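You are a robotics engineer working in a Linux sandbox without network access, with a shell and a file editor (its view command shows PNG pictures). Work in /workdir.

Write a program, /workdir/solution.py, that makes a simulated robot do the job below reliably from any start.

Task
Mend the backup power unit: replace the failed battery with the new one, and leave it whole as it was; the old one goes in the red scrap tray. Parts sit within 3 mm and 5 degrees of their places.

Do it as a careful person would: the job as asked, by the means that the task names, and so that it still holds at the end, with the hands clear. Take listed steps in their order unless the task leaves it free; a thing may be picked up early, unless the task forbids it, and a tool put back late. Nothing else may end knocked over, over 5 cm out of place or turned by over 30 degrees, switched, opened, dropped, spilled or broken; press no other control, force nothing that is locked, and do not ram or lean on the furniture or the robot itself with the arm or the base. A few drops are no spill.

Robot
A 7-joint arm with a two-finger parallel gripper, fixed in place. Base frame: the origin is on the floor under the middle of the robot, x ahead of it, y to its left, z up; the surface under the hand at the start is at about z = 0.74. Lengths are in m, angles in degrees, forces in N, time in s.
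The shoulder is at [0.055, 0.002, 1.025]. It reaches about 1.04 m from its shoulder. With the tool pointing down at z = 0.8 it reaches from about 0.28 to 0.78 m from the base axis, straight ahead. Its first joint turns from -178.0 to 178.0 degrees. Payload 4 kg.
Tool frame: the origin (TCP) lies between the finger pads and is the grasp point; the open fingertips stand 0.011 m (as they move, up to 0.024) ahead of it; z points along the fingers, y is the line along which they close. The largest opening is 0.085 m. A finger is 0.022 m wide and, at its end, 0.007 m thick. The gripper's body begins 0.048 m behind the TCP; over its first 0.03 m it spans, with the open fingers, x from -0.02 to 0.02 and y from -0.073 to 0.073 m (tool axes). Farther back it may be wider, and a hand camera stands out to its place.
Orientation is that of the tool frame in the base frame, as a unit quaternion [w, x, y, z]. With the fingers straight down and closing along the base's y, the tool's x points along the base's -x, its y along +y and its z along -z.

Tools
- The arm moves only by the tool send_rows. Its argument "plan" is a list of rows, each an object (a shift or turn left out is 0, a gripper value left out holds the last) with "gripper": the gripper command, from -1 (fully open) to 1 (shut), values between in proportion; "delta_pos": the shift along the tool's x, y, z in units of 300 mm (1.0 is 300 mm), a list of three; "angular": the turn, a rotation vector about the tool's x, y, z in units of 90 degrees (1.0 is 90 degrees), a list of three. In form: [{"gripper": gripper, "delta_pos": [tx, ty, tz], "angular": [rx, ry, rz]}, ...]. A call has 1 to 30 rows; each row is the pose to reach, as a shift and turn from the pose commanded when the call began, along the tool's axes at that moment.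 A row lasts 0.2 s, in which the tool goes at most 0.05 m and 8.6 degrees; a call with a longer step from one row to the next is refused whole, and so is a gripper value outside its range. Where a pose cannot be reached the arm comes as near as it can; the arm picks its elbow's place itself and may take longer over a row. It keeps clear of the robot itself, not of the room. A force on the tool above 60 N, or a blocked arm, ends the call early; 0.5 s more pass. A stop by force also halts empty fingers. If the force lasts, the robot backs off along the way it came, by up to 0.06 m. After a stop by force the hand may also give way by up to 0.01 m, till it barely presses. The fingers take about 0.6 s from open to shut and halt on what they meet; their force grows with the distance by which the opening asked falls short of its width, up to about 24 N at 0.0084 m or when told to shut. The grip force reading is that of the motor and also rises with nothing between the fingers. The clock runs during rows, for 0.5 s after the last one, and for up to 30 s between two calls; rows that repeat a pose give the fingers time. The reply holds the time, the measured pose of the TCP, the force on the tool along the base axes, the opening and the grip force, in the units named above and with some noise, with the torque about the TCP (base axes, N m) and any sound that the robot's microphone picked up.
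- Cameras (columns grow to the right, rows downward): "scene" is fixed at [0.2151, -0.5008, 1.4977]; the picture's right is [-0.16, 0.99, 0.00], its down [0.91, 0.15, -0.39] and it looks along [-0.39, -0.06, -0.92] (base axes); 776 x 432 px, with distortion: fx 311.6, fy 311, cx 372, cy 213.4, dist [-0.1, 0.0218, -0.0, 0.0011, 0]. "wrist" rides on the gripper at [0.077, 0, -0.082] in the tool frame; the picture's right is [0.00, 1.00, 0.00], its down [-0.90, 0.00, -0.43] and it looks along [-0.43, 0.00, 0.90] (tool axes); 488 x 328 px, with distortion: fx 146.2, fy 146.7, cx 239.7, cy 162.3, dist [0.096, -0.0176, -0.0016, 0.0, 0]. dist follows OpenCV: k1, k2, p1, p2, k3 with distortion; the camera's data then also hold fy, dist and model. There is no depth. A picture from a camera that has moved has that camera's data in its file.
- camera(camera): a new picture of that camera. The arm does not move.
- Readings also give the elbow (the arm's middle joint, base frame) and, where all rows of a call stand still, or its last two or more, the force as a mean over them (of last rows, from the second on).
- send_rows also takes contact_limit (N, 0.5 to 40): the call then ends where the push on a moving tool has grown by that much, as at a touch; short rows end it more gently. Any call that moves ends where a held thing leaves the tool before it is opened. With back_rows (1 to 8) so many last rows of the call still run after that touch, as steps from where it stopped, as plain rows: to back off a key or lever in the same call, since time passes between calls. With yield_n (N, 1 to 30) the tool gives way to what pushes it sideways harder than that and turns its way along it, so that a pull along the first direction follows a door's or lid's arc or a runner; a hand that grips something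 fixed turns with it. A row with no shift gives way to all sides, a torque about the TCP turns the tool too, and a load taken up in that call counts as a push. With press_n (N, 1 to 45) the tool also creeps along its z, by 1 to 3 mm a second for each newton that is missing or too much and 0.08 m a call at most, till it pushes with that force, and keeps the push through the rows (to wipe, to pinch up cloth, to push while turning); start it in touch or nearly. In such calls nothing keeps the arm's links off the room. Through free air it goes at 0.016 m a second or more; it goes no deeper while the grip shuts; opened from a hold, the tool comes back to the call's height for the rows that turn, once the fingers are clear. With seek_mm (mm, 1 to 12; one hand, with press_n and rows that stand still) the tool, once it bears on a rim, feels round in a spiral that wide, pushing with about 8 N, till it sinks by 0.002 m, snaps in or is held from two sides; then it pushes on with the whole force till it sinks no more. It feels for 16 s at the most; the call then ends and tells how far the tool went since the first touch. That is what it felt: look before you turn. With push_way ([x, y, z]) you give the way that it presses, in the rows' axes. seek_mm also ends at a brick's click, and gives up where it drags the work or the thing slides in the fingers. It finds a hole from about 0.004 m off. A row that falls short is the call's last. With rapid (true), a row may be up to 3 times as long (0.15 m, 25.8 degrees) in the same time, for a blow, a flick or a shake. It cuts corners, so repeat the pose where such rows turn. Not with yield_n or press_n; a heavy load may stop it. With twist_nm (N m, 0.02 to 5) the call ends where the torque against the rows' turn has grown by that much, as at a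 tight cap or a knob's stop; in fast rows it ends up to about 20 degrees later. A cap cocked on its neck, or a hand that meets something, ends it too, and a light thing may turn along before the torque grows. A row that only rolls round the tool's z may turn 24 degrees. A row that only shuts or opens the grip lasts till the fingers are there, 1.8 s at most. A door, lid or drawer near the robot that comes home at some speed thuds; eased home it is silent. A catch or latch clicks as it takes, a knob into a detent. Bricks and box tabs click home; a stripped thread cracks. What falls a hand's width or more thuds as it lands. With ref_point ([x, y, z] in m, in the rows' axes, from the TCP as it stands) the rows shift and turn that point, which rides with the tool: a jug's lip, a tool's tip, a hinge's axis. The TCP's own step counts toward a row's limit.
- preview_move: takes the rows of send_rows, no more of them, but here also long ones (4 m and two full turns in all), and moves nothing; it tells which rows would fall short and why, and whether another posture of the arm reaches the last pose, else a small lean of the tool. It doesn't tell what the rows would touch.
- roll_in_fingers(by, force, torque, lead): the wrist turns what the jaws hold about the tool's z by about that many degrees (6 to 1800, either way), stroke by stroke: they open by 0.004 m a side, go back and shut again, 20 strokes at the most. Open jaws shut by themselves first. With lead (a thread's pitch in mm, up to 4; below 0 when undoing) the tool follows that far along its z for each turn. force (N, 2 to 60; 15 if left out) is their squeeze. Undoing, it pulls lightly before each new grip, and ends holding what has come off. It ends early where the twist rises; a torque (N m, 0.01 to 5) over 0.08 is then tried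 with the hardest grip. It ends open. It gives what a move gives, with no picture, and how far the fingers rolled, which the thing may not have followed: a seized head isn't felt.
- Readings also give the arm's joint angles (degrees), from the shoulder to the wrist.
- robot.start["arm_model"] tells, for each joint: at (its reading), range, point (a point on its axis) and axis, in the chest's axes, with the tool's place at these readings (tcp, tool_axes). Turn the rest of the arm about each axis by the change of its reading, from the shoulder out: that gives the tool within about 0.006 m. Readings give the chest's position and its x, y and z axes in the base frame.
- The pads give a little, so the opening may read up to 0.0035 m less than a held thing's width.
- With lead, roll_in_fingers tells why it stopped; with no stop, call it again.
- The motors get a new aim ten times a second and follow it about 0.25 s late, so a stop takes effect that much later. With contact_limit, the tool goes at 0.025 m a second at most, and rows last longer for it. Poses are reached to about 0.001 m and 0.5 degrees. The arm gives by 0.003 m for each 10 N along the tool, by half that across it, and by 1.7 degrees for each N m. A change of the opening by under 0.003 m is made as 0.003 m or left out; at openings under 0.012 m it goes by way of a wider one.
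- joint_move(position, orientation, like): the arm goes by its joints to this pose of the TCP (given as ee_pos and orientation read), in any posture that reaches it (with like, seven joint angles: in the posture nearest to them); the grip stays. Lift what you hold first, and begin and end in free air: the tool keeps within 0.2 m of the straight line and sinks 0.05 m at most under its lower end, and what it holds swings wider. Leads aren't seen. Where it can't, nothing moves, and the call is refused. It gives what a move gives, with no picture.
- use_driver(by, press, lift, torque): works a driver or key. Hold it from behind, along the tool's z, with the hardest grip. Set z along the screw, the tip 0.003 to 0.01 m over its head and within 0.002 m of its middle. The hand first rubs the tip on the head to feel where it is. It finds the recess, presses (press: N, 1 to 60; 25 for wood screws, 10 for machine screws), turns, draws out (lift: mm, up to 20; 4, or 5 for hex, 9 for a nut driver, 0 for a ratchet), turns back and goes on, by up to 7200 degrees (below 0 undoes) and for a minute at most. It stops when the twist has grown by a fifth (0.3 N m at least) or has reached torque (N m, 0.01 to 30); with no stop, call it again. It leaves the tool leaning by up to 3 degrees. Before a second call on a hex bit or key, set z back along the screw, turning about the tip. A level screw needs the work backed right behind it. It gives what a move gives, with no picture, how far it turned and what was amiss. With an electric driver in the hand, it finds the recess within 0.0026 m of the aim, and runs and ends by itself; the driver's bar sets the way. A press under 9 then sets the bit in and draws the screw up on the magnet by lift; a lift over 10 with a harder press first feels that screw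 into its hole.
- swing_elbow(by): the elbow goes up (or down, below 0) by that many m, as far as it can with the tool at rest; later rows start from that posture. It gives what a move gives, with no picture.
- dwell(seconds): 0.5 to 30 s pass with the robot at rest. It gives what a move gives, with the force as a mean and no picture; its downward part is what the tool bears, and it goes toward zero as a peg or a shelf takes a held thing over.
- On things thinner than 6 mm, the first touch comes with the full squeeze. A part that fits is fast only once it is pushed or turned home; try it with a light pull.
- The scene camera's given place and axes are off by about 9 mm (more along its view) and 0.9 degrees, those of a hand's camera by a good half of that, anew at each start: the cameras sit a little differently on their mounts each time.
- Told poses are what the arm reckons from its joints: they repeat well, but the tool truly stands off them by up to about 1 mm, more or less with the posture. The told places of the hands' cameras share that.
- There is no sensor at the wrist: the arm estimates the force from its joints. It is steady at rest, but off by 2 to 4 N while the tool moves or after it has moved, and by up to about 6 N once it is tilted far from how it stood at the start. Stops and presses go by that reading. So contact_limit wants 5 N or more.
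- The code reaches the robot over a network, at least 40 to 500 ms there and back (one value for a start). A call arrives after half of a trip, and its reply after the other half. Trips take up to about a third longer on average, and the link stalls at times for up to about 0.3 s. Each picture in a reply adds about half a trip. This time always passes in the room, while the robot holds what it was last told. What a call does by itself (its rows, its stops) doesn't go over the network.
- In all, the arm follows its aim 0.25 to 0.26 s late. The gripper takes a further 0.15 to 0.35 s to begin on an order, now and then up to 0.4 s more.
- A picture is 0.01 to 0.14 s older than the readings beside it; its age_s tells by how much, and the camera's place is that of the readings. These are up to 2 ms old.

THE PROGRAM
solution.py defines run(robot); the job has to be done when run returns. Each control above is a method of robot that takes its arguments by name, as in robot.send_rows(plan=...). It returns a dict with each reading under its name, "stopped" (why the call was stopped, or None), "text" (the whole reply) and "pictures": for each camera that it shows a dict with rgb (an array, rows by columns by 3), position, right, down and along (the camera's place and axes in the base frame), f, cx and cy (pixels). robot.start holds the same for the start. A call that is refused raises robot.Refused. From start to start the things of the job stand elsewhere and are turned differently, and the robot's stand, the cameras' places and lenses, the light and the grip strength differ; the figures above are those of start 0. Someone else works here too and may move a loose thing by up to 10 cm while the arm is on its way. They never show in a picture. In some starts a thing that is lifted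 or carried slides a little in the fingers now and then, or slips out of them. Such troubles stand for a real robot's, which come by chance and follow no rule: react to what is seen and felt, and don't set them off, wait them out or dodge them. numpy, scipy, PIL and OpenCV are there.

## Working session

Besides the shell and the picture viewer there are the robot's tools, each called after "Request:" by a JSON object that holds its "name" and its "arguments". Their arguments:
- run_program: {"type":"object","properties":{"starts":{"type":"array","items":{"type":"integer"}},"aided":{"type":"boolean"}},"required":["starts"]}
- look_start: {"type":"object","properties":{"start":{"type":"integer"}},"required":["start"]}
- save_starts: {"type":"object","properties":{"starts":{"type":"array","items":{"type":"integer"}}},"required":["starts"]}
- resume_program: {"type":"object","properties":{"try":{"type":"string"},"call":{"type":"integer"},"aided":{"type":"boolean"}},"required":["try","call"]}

Start 0 reads:
clock: 0.0
ee_pos: [-0.1793, -0.3306, 1.111]
orientation: [0.0, 0.0, 1.0, 0.0]
contact_force: [0.0, 0.0, 0.0]
torque: [0.0, 0.0, 0.0]
finger_gap: 0.0851
grasp_force: 0.1
joint angles: [-111.7, 12.9, 19.0, 80.2, -4.2, 87.6, -49.6]
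elbow: [0.0191, -0.087, 1.434]
chest position: [0.0001, -0.0, 1.0249]
chest axes: [[1.0, 0.0, 0.0], [0.0, 1.0, 0.0], [0.0, 0.0, 1.0]]
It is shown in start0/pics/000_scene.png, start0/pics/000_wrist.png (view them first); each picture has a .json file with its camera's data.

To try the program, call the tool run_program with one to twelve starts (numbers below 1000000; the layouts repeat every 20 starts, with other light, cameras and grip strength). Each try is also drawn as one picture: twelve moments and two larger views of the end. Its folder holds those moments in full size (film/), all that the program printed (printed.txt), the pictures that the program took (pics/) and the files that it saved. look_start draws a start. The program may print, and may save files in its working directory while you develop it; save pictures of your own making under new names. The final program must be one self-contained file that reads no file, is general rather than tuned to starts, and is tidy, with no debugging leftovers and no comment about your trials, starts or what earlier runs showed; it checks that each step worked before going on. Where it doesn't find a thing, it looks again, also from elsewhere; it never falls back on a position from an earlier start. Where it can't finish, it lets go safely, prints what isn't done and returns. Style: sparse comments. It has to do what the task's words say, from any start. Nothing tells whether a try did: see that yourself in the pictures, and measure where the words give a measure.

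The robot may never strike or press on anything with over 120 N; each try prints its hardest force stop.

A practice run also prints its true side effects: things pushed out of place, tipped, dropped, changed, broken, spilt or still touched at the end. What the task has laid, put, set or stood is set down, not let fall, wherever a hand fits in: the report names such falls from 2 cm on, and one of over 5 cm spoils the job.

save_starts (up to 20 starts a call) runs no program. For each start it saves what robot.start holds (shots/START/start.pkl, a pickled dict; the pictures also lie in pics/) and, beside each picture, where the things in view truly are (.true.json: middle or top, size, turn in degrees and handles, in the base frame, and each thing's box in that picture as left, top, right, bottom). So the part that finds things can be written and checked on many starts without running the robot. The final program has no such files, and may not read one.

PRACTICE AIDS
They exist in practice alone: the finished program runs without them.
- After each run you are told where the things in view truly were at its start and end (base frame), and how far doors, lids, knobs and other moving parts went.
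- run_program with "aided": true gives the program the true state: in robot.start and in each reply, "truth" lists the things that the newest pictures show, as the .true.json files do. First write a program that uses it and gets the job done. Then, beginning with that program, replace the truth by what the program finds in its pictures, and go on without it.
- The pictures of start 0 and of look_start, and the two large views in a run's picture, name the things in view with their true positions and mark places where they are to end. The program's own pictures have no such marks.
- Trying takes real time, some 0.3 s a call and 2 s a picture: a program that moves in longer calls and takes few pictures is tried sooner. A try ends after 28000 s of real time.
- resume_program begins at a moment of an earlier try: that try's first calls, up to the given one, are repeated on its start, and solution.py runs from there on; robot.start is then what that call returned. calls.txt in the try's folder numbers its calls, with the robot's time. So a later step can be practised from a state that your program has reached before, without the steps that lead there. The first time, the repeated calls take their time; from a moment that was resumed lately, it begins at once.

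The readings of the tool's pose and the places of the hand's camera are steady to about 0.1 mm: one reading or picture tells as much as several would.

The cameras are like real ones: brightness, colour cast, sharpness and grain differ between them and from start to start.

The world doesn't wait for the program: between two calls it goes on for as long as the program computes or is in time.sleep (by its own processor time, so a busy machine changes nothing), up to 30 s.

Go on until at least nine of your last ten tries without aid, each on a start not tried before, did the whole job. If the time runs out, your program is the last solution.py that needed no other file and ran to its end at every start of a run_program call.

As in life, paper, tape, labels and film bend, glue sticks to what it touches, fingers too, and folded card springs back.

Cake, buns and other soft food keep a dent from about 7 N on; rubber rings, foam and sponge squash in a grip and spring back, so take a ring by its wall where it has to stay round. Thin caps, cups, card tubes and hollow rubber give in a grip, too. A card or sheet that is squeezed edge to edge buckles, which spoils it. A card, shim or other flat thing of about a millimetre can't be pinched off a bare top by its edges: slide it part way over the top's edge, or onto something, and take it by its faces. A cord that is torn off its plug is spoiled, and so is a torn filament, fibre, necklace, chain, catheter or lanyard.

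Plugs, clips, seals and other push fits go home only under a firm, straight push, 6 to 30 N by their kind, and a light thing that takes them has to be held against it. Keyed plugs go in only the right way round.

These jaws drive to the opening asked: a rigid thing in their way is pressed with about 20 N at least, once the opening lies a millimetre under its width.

View /workdir/start0/pics/000_scene.png

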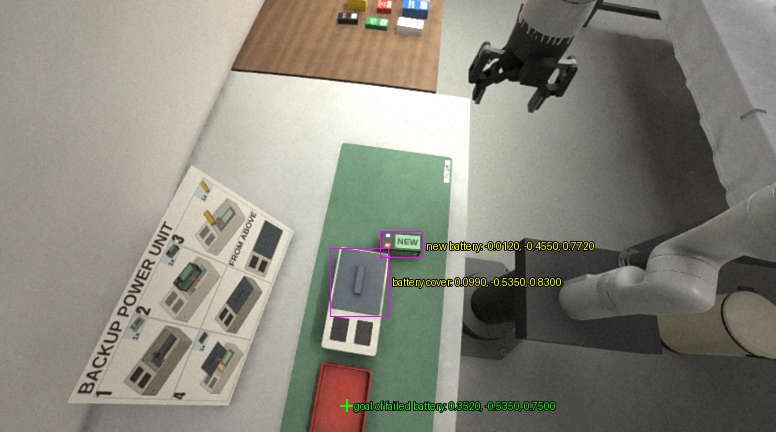

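View /workdir/start0/pics/000_wrist.png

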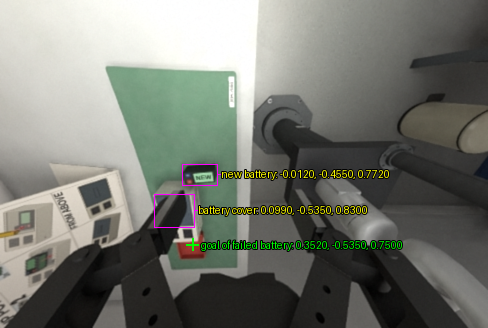

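```bash
cd /workdir; ls -laR . | head -50; cat start0/pics/*.json; nproc; free -g; python3 -c "import cv2, numpy, scipy; print(cv2.__version__, numpy.__version__, scipy.__version__)"; python3 --version
```

```text
.:
total 16
drwxr-xr-x  4 agent agent 4096 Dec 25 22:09 .
drwxr-xr-x 22 root  root  4096 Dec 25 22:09 ..
drwxr-xr-x  2 agent agent 4096 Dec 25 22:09 pics
drwxr-xr-x  3 agent agent 4096 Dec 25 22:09 start0

./pics:
total 8
drwxr-xr-x 2 agent agent 4096 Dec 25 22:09 .
drwxr-xr-x 4 agent agent 4096 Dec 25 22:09 ..

./start0:
total 12
drwxr-xr-x 3 agent agent 4096 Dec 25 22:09 .
drwxr-xr-x 4 agent agent 4096 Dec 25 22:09 ..
drwxr-xr-x 2 agent agent 4096 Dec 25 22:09 pics

./start0/pics:
total 688
drwxr-xr-x 2 agent agent   4096 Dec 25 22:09 .
drwxr-xr-x 3 agent agent   4096 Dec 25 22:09 ..
-rw-r--r-- 1 agent agent    270 Jan  1  1970 000_scene.json
-rw-r--r-- 1 agent agent 494989 Jan  1  1970 000_scene.png
-rw-r--r-- 1 agent agent    271 Jan  1  1970 000_wrist.json
-rw-r--r-- 1 agent agent 189918 Jan  1  1970 000_wrist.png
{"position": [0.2151, -0.5008, 1.4977], "right": [-0.1588, 0.9873, 0.0], "down": [0.909, 0.1462, -0.3904], "along": [-0.3855, -0.062, -0.9206], "f": 311.6, "cx": 372.0, "cy": 213.4, "fy": 311.0, "dist": [-0.1, 0.0218, -0.0, 0.0011, 0], "model": "radial", "age_s": 0.051}{"position": [-0.2559, -0.3312, 1.193], "right": [0.0002, 1.0, 0.0003], "down": [0.9024, -0.0004, 0.4309], "along": [0.4309, 0.0001, -0.9024], "f": 146.2, "cx": 239.7, "cy": 162.3, "fy": 146.7, "dist": [0.096, -0.0176, -0.0016, 0.0, 0], "model": "radial", "age_s": 0.048}2
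               total        used        free      shared  buff/cache   available
Mem:               3           0           3           0           0           3
Swap:              0           0           0
4.12.0 2.3.5 1.16.1
Python 3.13.15
```

Request:
{"name": "save_starts", "arguments": {"starts": [0,1,2,3,4,5,6,7,8,9,10,11,12,13,14,15,16,17,18,19]}}

```text
shots/0: start.pkl, pics/000_scene.true.json, pics/000_wrist.true.json
shots/1: start.pkl, pics/000_scene.true.json, pics/000_wrist.true.json
shots/2: start.pkl, pics/000_scene.true.json, pics/000_wrist.true.json
shots/3: start.pkl, pics/000_scene.true.json, pics/000_wrist.true.json
shots/4: start.pkl, pics/000_scene.true.json, pics/000_wrist.true.json
shots/5: start.pkl, pics/000_scene.true.json, pics/000_wrist.true.json
shots/6: start.pkl, pics/000_scene.true.json, pics/000_wrist.true.json
shots/7: start.pkl, pics/000_scene.true.json, pics/000_wrist.true.json
shots/8: start.pkl, pics/000_scene.true.json, pics/000_wrist.true.json
shots/9: start.pkl, pics/000_scene.true.json, pics/000_wrist.true.json
shots/10: start.pkl, pics/000_scene.true.json, pics/000_wrist.true.json
shots/11: start.pkl, pics/000_scene.true.json, pics/000_wrist.true.json
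shots/12: start.pkl, pics/000_scene.true.json, pics/000_wrist.true.json
shots/13: start.pkl, pics/000_scene.true.json, pics/000_wrist.true.json
shots/14: start.pkl, pics/000_scene.true.json, pics/000_wrist.true.json
shots/15: start.pkl, pics/000_scene.true.json, pics/000_wrist.true.json
shots/16: start.pkl, pics/000_scene.true.json, pics/000_wrist.true.json
shots/17: start.pkl, pics/000_scene.true.json, pics/000_wrist.true.json
shots/18: start.pkl, pics/000_scene.true.json, pics/000_wrist.true.json
shots/19: start.pkl, pics/000_scene.true.json, pics/000_wrist.true.json
```

```bash
cd /workdir; ls -R shots | head -30; ls pics | head; cat shots/0/*.json shots/0/pics/*.true.json
```

```text
shots:
0
1
10
11
12
13
14
15
16
17
18
19
2
3
4
5
6
7
8
9

shots/0:
pics
start.pkl

shots/0/pics:
000_scene.json
000_scene.png
000_scene.true.json
{"time_s": 0.0, "things": [{"name": "new battery", "centre": [-0.012, -0.455, 0.772], "size": [0.097, 0.043, 0.052], "yaw": 95.0, "tilt": 0, "foot_top_z": [0.746, 0.798], "box": [380, 231, 422, 257]}, {"name": "battery cover", "centre": [0.099, -0.535, 0.83], "size": [0.134, 0.104, 0.028], "yaw": -180.0, "tilt": 0, "foot_top_z": [0.816, 0.844], "box": [330, 248, 388, 316]}, {"name": "red scrap tray", "top": [0.352, -0.535, 0.75], "size": [0.138, 0.098], "yaw": 0.0}]}{"time_s": 0.0, "things": [{"name": "new battery", "centre": [-0.012, -0.455, 0.772], "size": [0.097, 0.043, 0.052], "yaw": 95.0, "tilt": 0, "foot_top_z": [0.746, 0.798], "box": [182, 164, 217, 185]}, {"name": "battery cover", "centre": [0.099, -0.535, 0.83], "size": [0.134, 0.104, 0.028], "yaw": -180.0, "tilt": 0, "foot_top_z": [0.816, 0.844], "box": [154, 194, 194, 227]}, {"name": "red scrap tray", "top": [0.352, -0.535, 0.75], "size": [0.138, 0.098], "yaw": 0.0}]}cat: 'shots/0/*.json':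 No such file or directory
```

```bash
cd /workdir; cat > show.py <<'E'
import pickle,json,numpy as np
for s in range(20):
    st=pickle.load(open(f'shots/{s}/start.pkl','rb'))
    if s==0:
        for k,v in st.items():
            if k=='pictures':
                for c,p in v.items(): print(c,{a:(b if a!='rgb' else b.shape) for a,b in p.items()})
            else: print(k,v)
    t=json.load(open(f'shots/{s}/pics/000_scene.true.json'))
    print(s,st['ee_pos'],st['orientation'],st['pictures']['scene']['position'],st['pictures']['scene']['along'],st['pictures']['scene']['rgb'].shape,st['pictures']['wrist']['rgb'].shape)
    for th in t['things']: print('    ',th['name'],th.get('centre',th.get('top')),th['size'],th['yaw'])
E
python3 show.py
python3 -c "
from PIL import Image
for k in range(4):
    W=Image.new('RGB',(776*2,432*3))
    for i in range(5):
        W.paste(Image.open(f'shots/{k*5+i}/pics/000_scene.png'),((i%2)*776,(i//2)*432))
    W.save(f'/tmp/m{k}.png')
"
```

```text
stopped None
text clock: 0.0
ee_pos: [-0.1793, -0.3306, 1.111]
orientation: [0.0, 0.0, 1.0, 0.0]
contact_force: [0.0, 0.0, 0.0]
torque: [0.0, 0.0, 0.0]
finger_gap: 0.0851
grasp_force: 0.1
joint angles: [-111.7, 12.9, 19.0, 80.2, -4.2, 87.6, -49.6]
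elbow: [0.0191, -0.087, 1.434]
chest position: [0.0001, -0.0, 1.0249]
chest axes: [[1.0, 0.0, 0.0], [0.0, 1.0, 0.0], [0.0, 0.0, 1.0]]
clock 0.0
ee_pos [-0.1793, -0.3306, 1.111]
orientation [0.0, 0.0, 1.0, 0.0]
contact_force [0.0, 0.0, 0.0]
torque [0.0, 0.0, 0.0]
finger_gap 0.0851
grasp_force 0.1
joint angles [-111.7, 12.9, 19.0, 80.2, -4.2, 87.6, -49.6]
elbow [0.0191, -0.087, 1.434]
chest position [0.0001, -0.0, 1.0249]
chest axes [[1.0, 0.0, 0.0], [0.0, 1.0, 0.0], [0.0, 0.0, 1.0]]
scene {'position': array([ 0.2151, -0.5008,  1.4977]), 'right': array([-0.1588,  0.9873,  0.    ]), 'down': array([ 0.909 ,  0.1462, -0.3904]), 'along': array([-0.3855, -0.062 , -0.9206]), 'f': 311.6, 'cx': 372.0, 'cy': 213.4, 'fy': 311.0, 'dist': array([-0.1   ,  0.0218, -0.    ,  0.0011,  0.    ]), 'model': 'radial', 'age_s': 0.051, 'rgb': (432, 776, 3)}
wrist {'position': array([-0.2559, -0.3312,  1.193 ]), 'right': array([2.e-04, 1.e+00, 3.e-04]), 'down': array([ 9.024e-01, -4.000e-04,  4.309e-01]), 'along': array([ 4.309e-01,  1.000e-04, -9.024e-01]), 'f': 146.2, 'cx': 239.7, 'cy': 162.3, 'fy': 146.7, 'dist': array([ 0.096 , -0.0176, -0.0016,  0.    ,  0.    ]), 'model': 'radial', 'age_s': 0.048, 'rgb': (328, 488, 3)}
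arm_model {'at': [-111.67, 12.92, 19.01, 80.2, -4.17, 87.57, -49.58], 'range': [[-175.0, 175.0], [-126.0, 126.0], [-175.0, 175.0], [2.0, 145.0], [-175.0, 175.0], [-117.0, 117.0], [-175.0, 175.0]], 'point': [[0.06, 0.0, -0.1284], [0.055, 0.002, 0.0], [0.0317, -0.0394, 0.2051], [0.0192, -0.0872, 0.4096], [-0.1109, -0.2499, 0.4003], [-0.1794, -0.3306, 0.3958], [-0.1793, -0.3306, 0.2284]], 'axis': [[0.0, 0.0, 1.0], [0.9293, -0.3692, 0.0], [0.0825, 0.2078, -0.9747], [0.7614, -0.6442, -0.0728], [0.6477, 0.7607, 0.0424], [0.7614, -0.6482, -0.0002], [0.0001, -0.0002, 1.0]], 'slides': [False, False, False, False, False, False, False], 'tcp': [-0.1793, -0.3306, 0.0863], 'tool_axes': [[-1.0, -0.0002, 0.0001], [-0.0002, 1.0, 0.0002], [-0.0001, 0.0002, -1.0]]}
0 [-0.1793, -0.3306, 1.111] [0.0, 0.0, 1.0, 0.0] [ 0.2151 -0.5008  1.4977] [-0.3855 -0.062  -0.9206] (432, 776, 3) (328, 488, 3)
     new battery [-0.012, -0.455, 0.772] [0.097, 0.043, 0.052] 95.0
     battery cover [0.099, -0.535, 0.83] [0.134, 0.104, 0.028] -180.0
     red scrap tray [0.352, -0.535, 0.75] [0.138, 0.098] 0.0
1 [0.135, -0.4355, 1.0904] [0.001, 0.0, 1.0, -0.001] [ 0.4008 -0.6459  1.4974] [ 0.0561  0.3158 -0.9472] (432, 776, 3) (328, 488, 3)
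     new battery [0.056, -0.552, 0.772] [0.097, 0.043, 0.052] 106.0
     battery cover [0.249, -0.535, 0.83] [0.134, 0.104, 0.028] -180.0
     red scrap tray [0.502, -0.535, 0.75] [0.138, 0.098] 0.0
     backup power unit [0.288, -0.535, 0.784] [0.215, 0.112, 0.076] -180.0
     green job board [0.27, -0.495, 0.743] [0.84, 0.32, 0.006] -180.0
2 [0.4867, 0.0614, 1.0955] [0.001, 0.0, 1.0, 0.0] [0.2222 0.6407 1.501 ] [ 0.1705 -0.7337 -0.6577] (432, 776, 3) (328, 488, 3)
     new battery [0.243, -0.381, 0.772] [0.097, 0.043, 0.052] 25.0
     battery cover [0.448, -0.308, 0.83] [0.134, 0.104, 0.028] -135.0
     red scrap tray [0.627, -0.129, 0.75] [0.138, 0.098] 45.0
     red scrap tray [0.627, -0.129, 0.758] [0.15, 0.11, 0.024] -135.0
3 [0.4372, -0.1413, 1.0565] [0.0, 0.0, 1.0, 0.0] [0.2198 0.6408 1.5006] [-0.0142 -0.719  -0.6949] (432, 776, 3) (328, 488, 3)
     new battery [0.291, -0.332, 0.772] [0.097, 0.043, 0.052] -75.0
     battery cover [0.413, -0.273, 0.83] [0.134, 0.104, 0.028] -135.0
     red scrap tray [0.592, -0.094, 0.75] [0.138, 0.098] 45.0
     backup power unit [0.44, -0.246, 0.784] [0.215, 0.112, 0.076] -135.0
     green job board [0.399, -0.23, 0.743] [0.84, 0.32, 0.006] -135.0
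     red scrap tray [0.592, -0.094, 0.758] [0.15, 0.11, 0.024] -135.0
     backup power leaflet [0.721, -0.409, 0.873] [0.42, 0.193, 0.265] -124.0
4 [0.3434, -0.3058, 1.0352] [0.0, 0.001, 1.0, 0.0] [ 0.2235 -0.6474  1.4974] [ 0.2765  0.199  -0.9402] (432, 776, 3) (328, 488, 3)
     new battery [0.046, -0.684, 0.772] [0.097, 0.043, 0.052] 12.0
     battery cover [0.249, -0.635, 0.83] [0.134, 0.104, 0.028] -180.0
     red scrap tray [0.502, -0.635, 0.75] [0.138, 0.098] 0.0
     green job board [0.27, -0.595, 0.743] [0.84, 0.32, 0.006] -180.0
     backup power unit [0.288, -0.635, 0.784] [0.215, 0.112, 0.076] -180.0
5 [0.2266, -0.3907, 1.1001] [0.0, 0.0, 1.0, 0.0] [0.0608 0.4951 1.5046] [ 0.8438 -0.3849 -0.374 ] (432, 776, 3) (328, 488, 3)
     new battery [0.25, -0.424, 0.772] [0.097, 0.043, 0.052] -111.0
     battery cover [0.448, -0.308, 0.83] [0.134, 0.104, 0.028] -135.0
     red scrap tray [0.627, -0.129, 0.75] [0.138, 0.098] 45.0
     green job board [0.435, -0.265, 0.743] [0.84, 0.32, 0.006] -135.0
     backup power unit [0.476, -0.281, 0.784] [0.215, 0.112, 0.076] -135.0
6 [0.3304, -0.3193, 1.0391] [0.0, 0.0, 1.0, 0.0] [ 0.222  -0.4966  1.3372] [ 0.1526  0.2656 -0.9519] (432, 776, 3) (328, 488, 3)
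     new battery [0.025, -0.527, 0.772] [0.097, 0.043, 0.052] -45.0
     battery cover [0.199, -0.485, 0.83] [0.134, 0.104, 0.028] -180.0
     red scrap tray [0.452, -0.485, 0.75] [0.138, 0.098] 0.0
     backup power unit [0.238, -0.485, 0.784] [0.215, 0.112, 0.076] -180.0
     green job board [0.22, -0.445, 0.743] [0.84, 0.32, 0.006] -180.0
     red scrap tray [0.452, -0.485, 0.758] [0.15, 0.11, 0.024] -180.0
7 [0.4127, -0.2025, 1.1198] [0.0, 0.0, 1.0, 0.0] [0.232  0.4909 1.3466] [ 0.7838 -0.5934 -0.1829] (432, 776, 3) (328, 488, 3)
     new battery [0.353, -0.429, 0.772] [0.097, 0.043, 0.052] 92.0
     battery cover [0.448, -0.308, 0.83] [0.134, 0.104, 0.028] -135.0
     red scrap tray [0.627, -0.13, 0.75] [0.138, 0.098] 45.0
     backup power unit [0.475, -0.281, 0.784] [0.215, 0.112, 0.076] -135.0
     green job board [0.435, -0.265, 0.743] [0.84, 0.32, 0.006] -135.0
     red scrap tray [0.627, -0.13, 0.758] [0.15, 0.11, 0.024] -135.0
8 [0.4783, -0.0242, 1.0466] [0.001, 0.001, 1.0, 0.0] [ 0.2271 -0.4967  1.3393] [ 0.5574  0.2601 -0.7884] (432, 776, 3) (328, 488, 3)
     new battery [0.415, -0.579, 0.772] [0.097, 0.043, 0.052] -66.0
     battery cover [0.554, -0.414, 0.83] [0.134, 0.104, 0.028] -135.0
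     red scrap tray [0.733, -0.236, 0.75] [0.138, 0.098] 45.0
     red scrap tray [0.733, -0.236, 0.758] [0.15, 0.11, 0.024] -135.0
9 [0.4598, 0.0074, 1.025] [-0.001, 0.001, 1.0, 0.001] [0.2193 0.6381 1.5048] [-0.0576 -0.9314 -0.3595] (432, 776, 3) (328, 488, 3)
     new battery [0.247, -0.417, 0.772] [0.097, 0.043, 0.052] 77.0
     battery cover [0.448, -0.308, 0.83] [0.134, 0.104, 0.028] -135.0
     red scrap tray [0.627, -0.13, 0.75] [0.138, 0.098] 45.0
     red scrap tray [0.627, -0.13, 0.758] [0.15, 0.11, 0.024] -135.0
     backup power unit [0.475, -0.281, 0.784] [0.215, 0.112, 0.076] -135.0
     green job board [0.435, -0.265, 0.743] [0.84, 0.32, 0.006] -135.0
10 [0.2077, -0.3817, 1.0596] [0.0, 0.001, 1.0, 0.001] [0.2181 0.49   1.3417] [-0.1502 -0.7828 -0.6038] (432, 776, 3) (328, 488, 3)
     new battery [0.341, -0.513, 0.772] [0.097, 0.043, 0.052] 97.0
     battery cover [0.484, -0.414, 0.83] [0.134, 0.104, 0.028] -135.0
     red scrap tray [0.663, -0.236, 0.75] [0.138, 0.098] 45.0
     green job board [0.47, -0.371, 0.743] [0.84, 0.32, 0.006] -135.0
     backup power unit [0.511, -0.387, 0.784] [0.215, 0.112, 0.076] -135.0
11 [0.3425, -0.3073, 1.0461] [0.0, 0.0, 1.0, 0.0] [0.2305 0.4935 1.3464] [ 0.826  -0.5107 -0.2386] (432, 776, 3) (328, 488, 3)
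     new battery [0.33, -0.47, 0.772] [0.097, 0.043, 0.052] -98.0
     battery cover [0.484, -0.273, 0.83] [0.134, 0.104, 0.028] -135.0
     red scrap tray [0.663, -0.094, 0.75] [0.138, 0.098] 45.0
     backup power unit [0.511, -0.246, 0.784] [0.215, 0.112, 0.076] -135.0
     green job board [0.47, -0.23, 0.743] [0.84, 0.32, 0.006] -135.0
     backup power leaflet [0.638, -0.482, 0.873] [0.42, 0.193, 0.265] -138.0
12 [0.4425, 0.0092, 1.0536] [0.001, 0.001, 1.0, 0.0] [0.2235 0.4885 1.345 ] [ 0.2726 -0.8972 -0.3473] (432, 776, 3) (328, 488, 3)
     new battery [0.281, -0.429, 0.772] [0.097, 0.043, 0.052] -142.0
     battery cover [0.484, -0.273, 0.83] [0.134, 0.104, 0.028] -135.0
     red scrap tray [0.663, -0.094, 0.75] [0.138, 0.098] 45.0
     backup power unit [0.511, -0.246, 0.784] [0.215, 0.112, 0.076] -135.0
     red scrap tray [0.663, -0.094, 0.758] [0.15, 0.11, 0.024] -135.0
     green job board [0.47, -0.23, 0.743] [0.84, 0.32, 0.006] -135.0
13 [0.5163, -0.0158, 1.0393] [0.001, 0.002, 1.0, 0.001] [ 0.3986 -0.497   1.4971] [-0.1094  0.2323 -0.9665] (432, 776, 3) (328, 488, 3)
     new battery [0.377, -0.493, 0.772] [0.097, 0.043, 0.052] 91.0
     battery cover [0.448, -0.379, 0.83] [0.134, 0.104, 0.028] -135.0
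     red scrap tray [0.627, -0.2, 0.75] [0.138, 0.098] 45.0
     red scrap tray [0.627, -0.2, 0.758] [0.15, 0.11, 0.024] -135.0
     backup power unit [0.475, -0.352, 0.784] [0.215, 0.112, 0.076] -135.0
     green job board [0.435, -0.336, 0.743] [0.84, 0.32, 0.006] -135.0
14 [0.1744, -0.333, 1.0968] [0.0, 0.001, 1.0, 0.0] [0.3959 0.4902 1.3423] [-0.3197 -0.7633 -0.5614] (432, 776, 3) (328, 488, 3)
     new battery [0.375, -0.424, 0.772] [0.097, 0.043, 0.052] -56.0
     battery cover [0.59, -0.308, 0.83] [0.134, 0.104, 0.028] -135.0
     red scrap tray [0.769, -0.13, 0.75] [0.138, 0.098] 45.0
15 [0.4595, 0.0164, 1.0814] [0.001, -0.001, 1.0, -0.001] [0.0605 0.4929 1.3472] [ 0.8168 -0.5503 -0.1731] (432, 776, 3) (328, 488, 3)
     new battery [0.378, -0.525, 0.772] [0.097, 0.043, 0.052] -17.0
     battery cover [0.484, -0.344, 0.83] [0.134, 0.104, 0.028] -135.0
     red scrap tray [0.663, -0.165, 0.75] [0.138, 0.098] 45.0
     red scrap tray [0.663, -0.165, 0.758] [0.15, 0.11, 0.024] -135.0
     backup power unit [0.511, -0.317, 0.784] [0.215, 0.112, 0.076] -135.0
16 [0.2258, -0.4006, 1.0848] [0.0, 0.0, 1.0, 0.0] [0.0483 0.4915 1.5001] [-0.1323 -0.6699 -0.7305] (432, 776, 3) (328, 488, 3)
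     new battery [0.456, -0.486, 0.772] [0.097, 0.043, 0.052] 50.0
     battery cover [0.59, -0.308, 0.83] [0.134, 0.104, 0.028] -135.0
     red scrap tray [0.769, -0.13, 0.75] [0.138, 0.098] 45.0
17 [0.005, -0.4598, 1.0156] [0.0, 0.0, 1.0, 0.0] [ 0.0513 -0.6463  1.3373] [ 0.1011  0.289  -0.952 ] (432, 776, 3) (328, 488, 3)
     new battery [0.015, -0.695, 0.772] [0.097, 0.043, 0.052] 134.0
     battery cover [0.149, -0.635, 0.83] [0.134, 0.104, 0.028] -180.0
     red scrap tray [0.402, -0.635, 0.75] [0.138, 0.098] 0.0
     green job board [0.17, -0.595, 0.743] [0.84, 0.32, 0.006] -180.0
     backup power unit [0.188, -0.635, 0.784] [0.215, 0.112, 0.076] -180.0
18 [0.2944, -0.3532, 1.0986] [0.0, 0.0, 1.0, 0.0] [ 0.0571 -0.4975  1.4991] [ 0.5598  0.1942 -0.8056] (432, 776, 3) (328, 488, 3)
     new battery [0.254, -0.437, 0.772] [0.097, 0.043, 0.052] 175.0
     battery cover [0.249, -0.535, 0.83] [0.134, 0.104, 0.028] -180.0
     red scrap tray [0.502, -0.535, 0.75] [0.138, 0.098] 0.0
     backup power unit [0.288, -0.535, 0.784] [0.215, 0.112, 0.076] -180.0
     green job board [0.27, -0.495, 0.743] [0.84, 0.32, 0.006] -180.0
     red scrap tray [0.502, -0.535, 0.758] [0.15, 0.11, 0.024] -180.0
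19 [0.1346, -0.3515, 1.106] [0.0, 0.0, 1.0, 0.0] [0.2257 0.4891 1.3461] [ 0.4412 -0.8584 -0.2618] (432, 776, 3) (328, 488, 3)
     new battery [0.344, -0.49, 0.772] [0.097, 0.043, 0.052] -154.0
     battery cover [0.484, -0.414, 0.83] [0.134, 0.104, 0.028] -135.0
     red scrap tray [0.663, -0.236, 0.75] [0.138, 0.098] 45.0
```

View /tmp/m0.png

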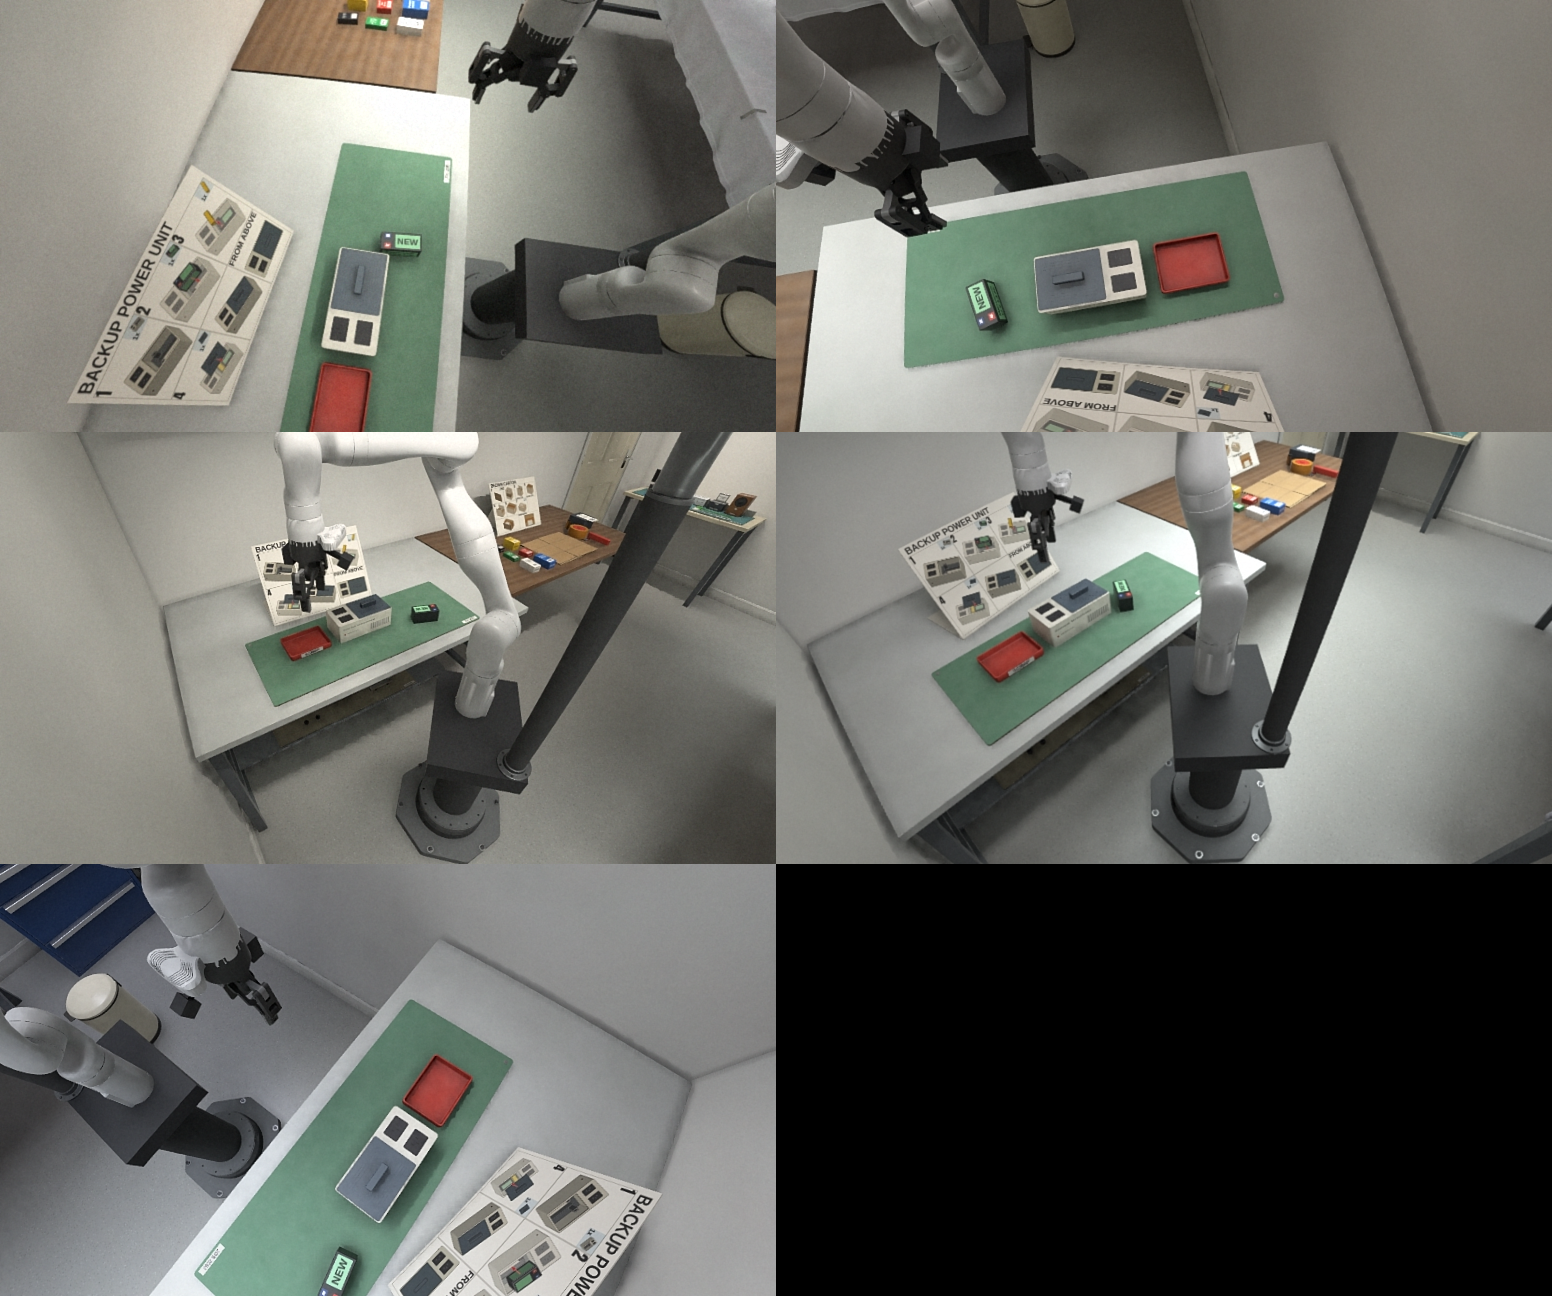

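View /tmp/m1.png

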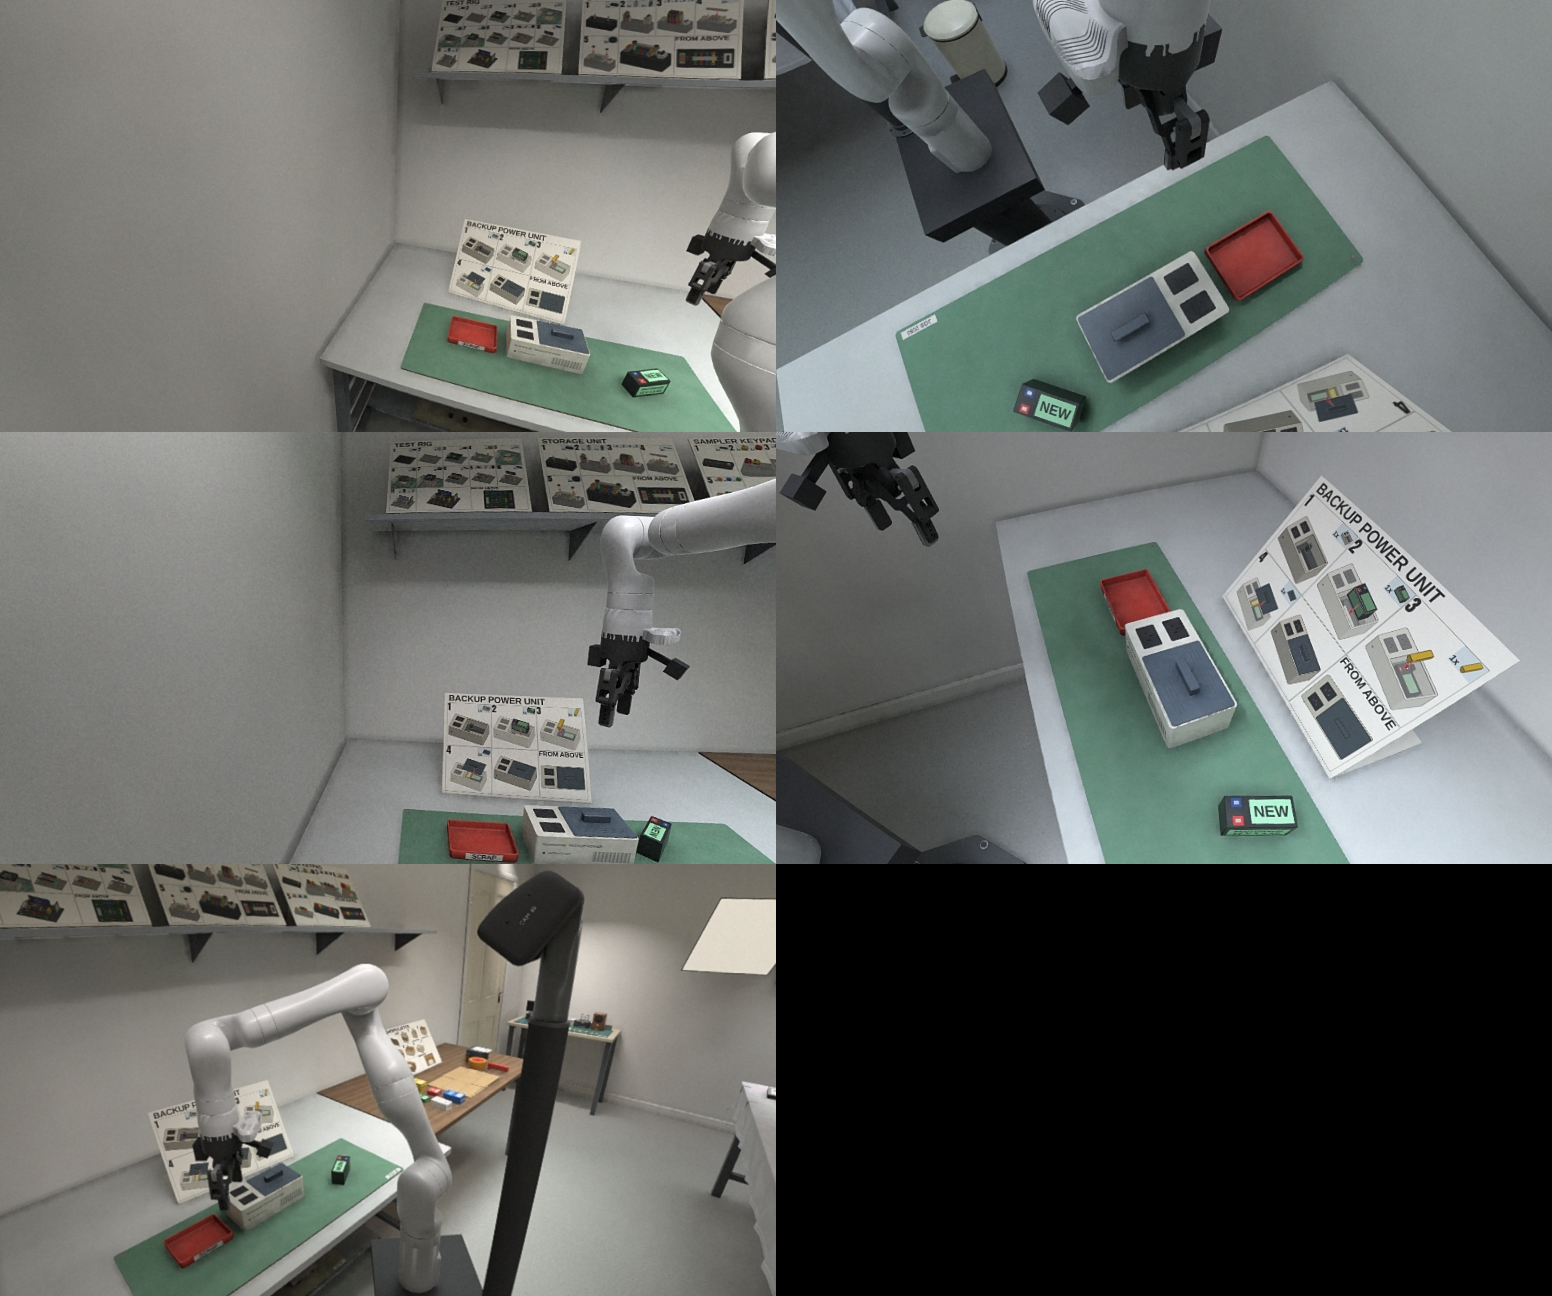

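View /tmp/m2.png

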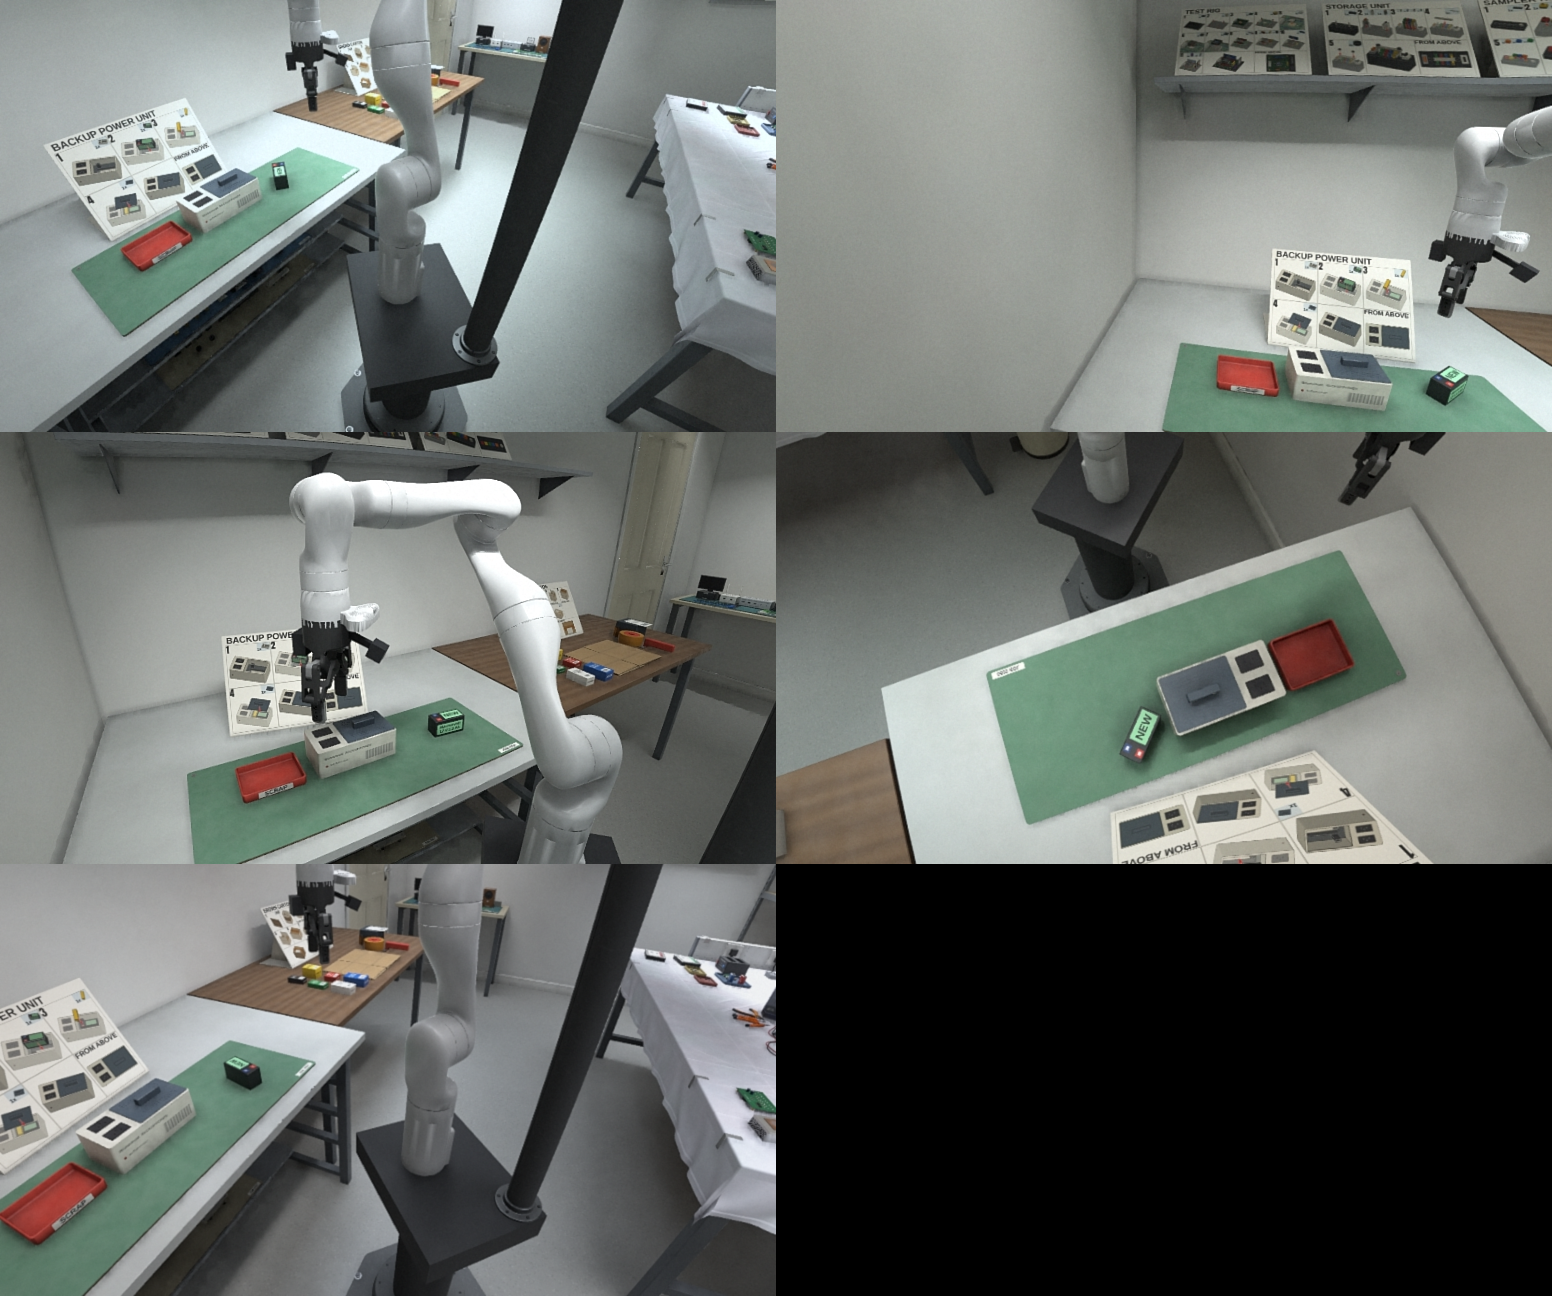

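View /tmp/m3.png

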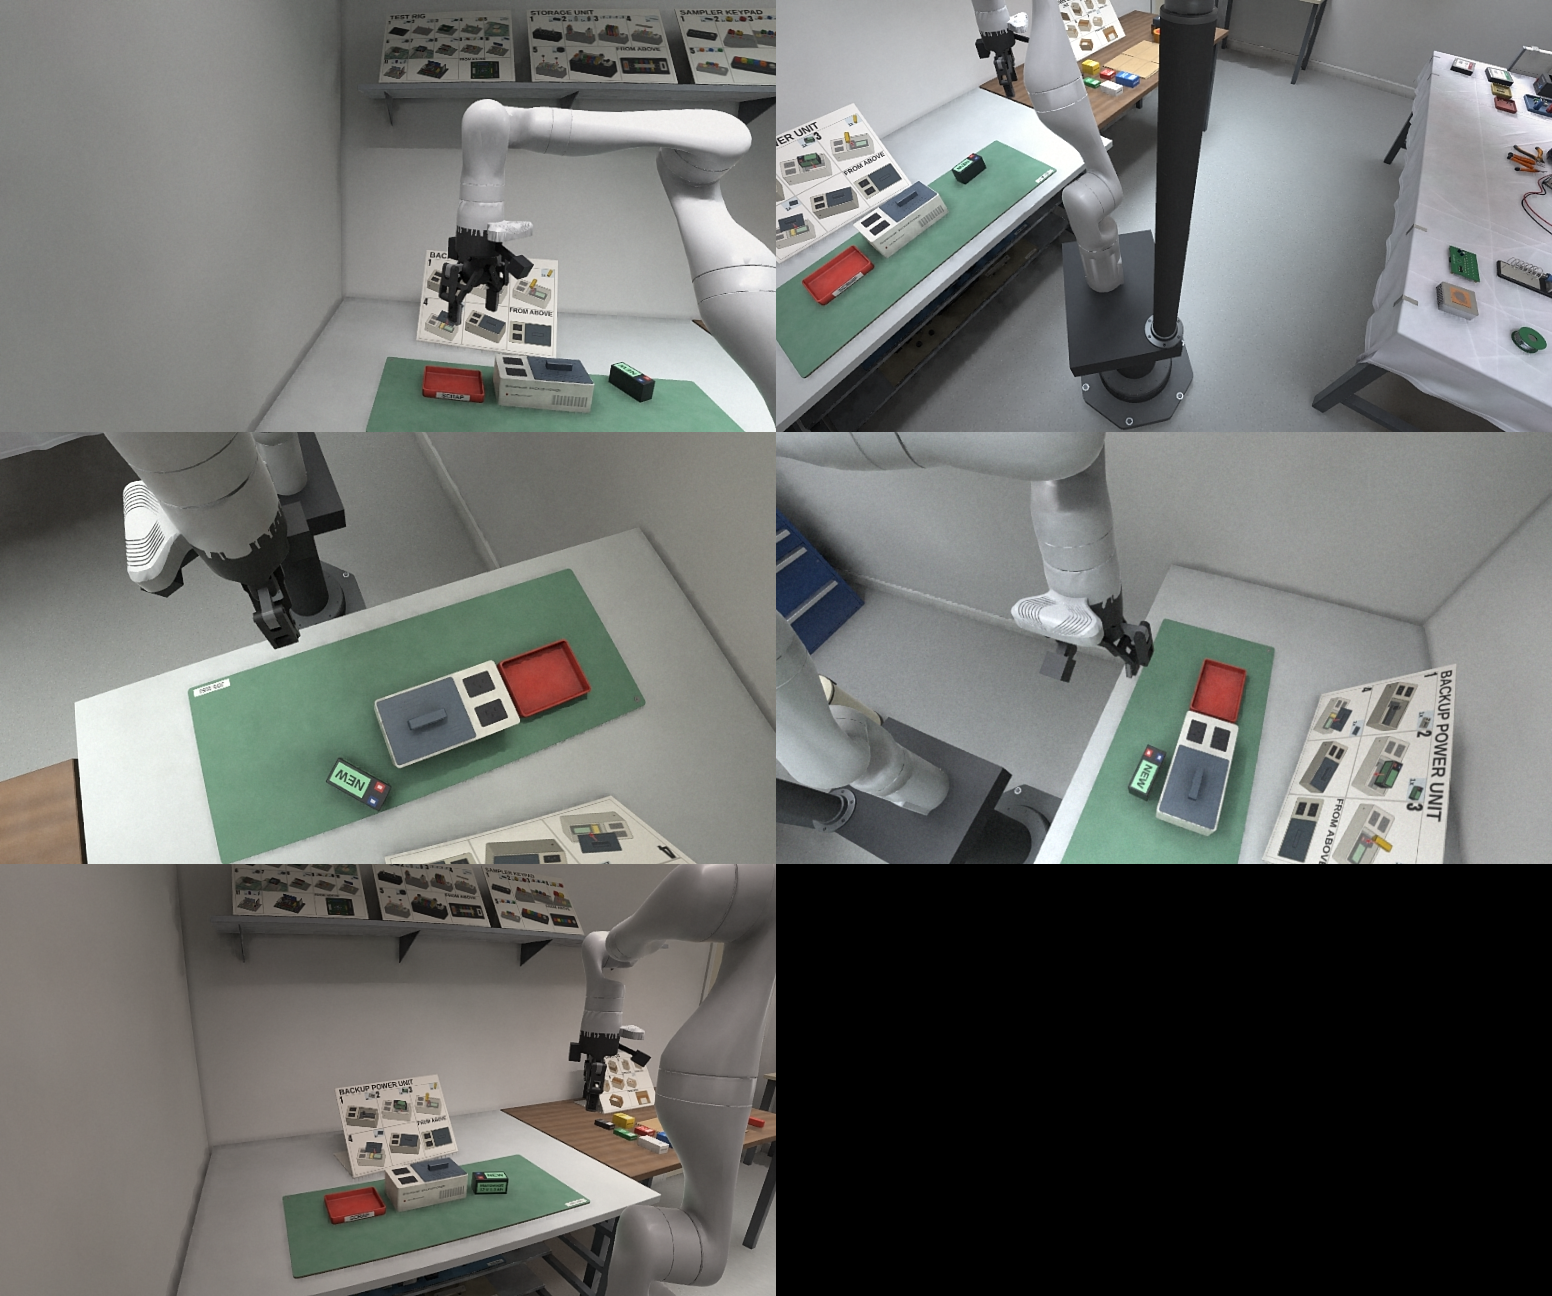

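```bash
cd /workdir; python3 -c "
from PIL import Image
im=Image.open('shots/8/pics/000_scene.png').crop((430,30,760,360)).resize((1320,1320),Image.LANCZOS).rotate(40)
im.save('/tmp/a.png')
im=Image.open('shots/0/pics/000_scene.png').crop((50,150,320,420)).resize((1320,1320),Image.LANCZOS).rotate(-62)
im.save('/tmp/b.png')
W=Image.new('RGB',(488*4,328*5))
for i in range(20):
    W.paste(Image.open(f'shots/{i}/pics/000_wrist.png'),((i%4)*488,(i//4)*328))
W.save('/tmp/w.png')
"
```

```text
(no output)
```

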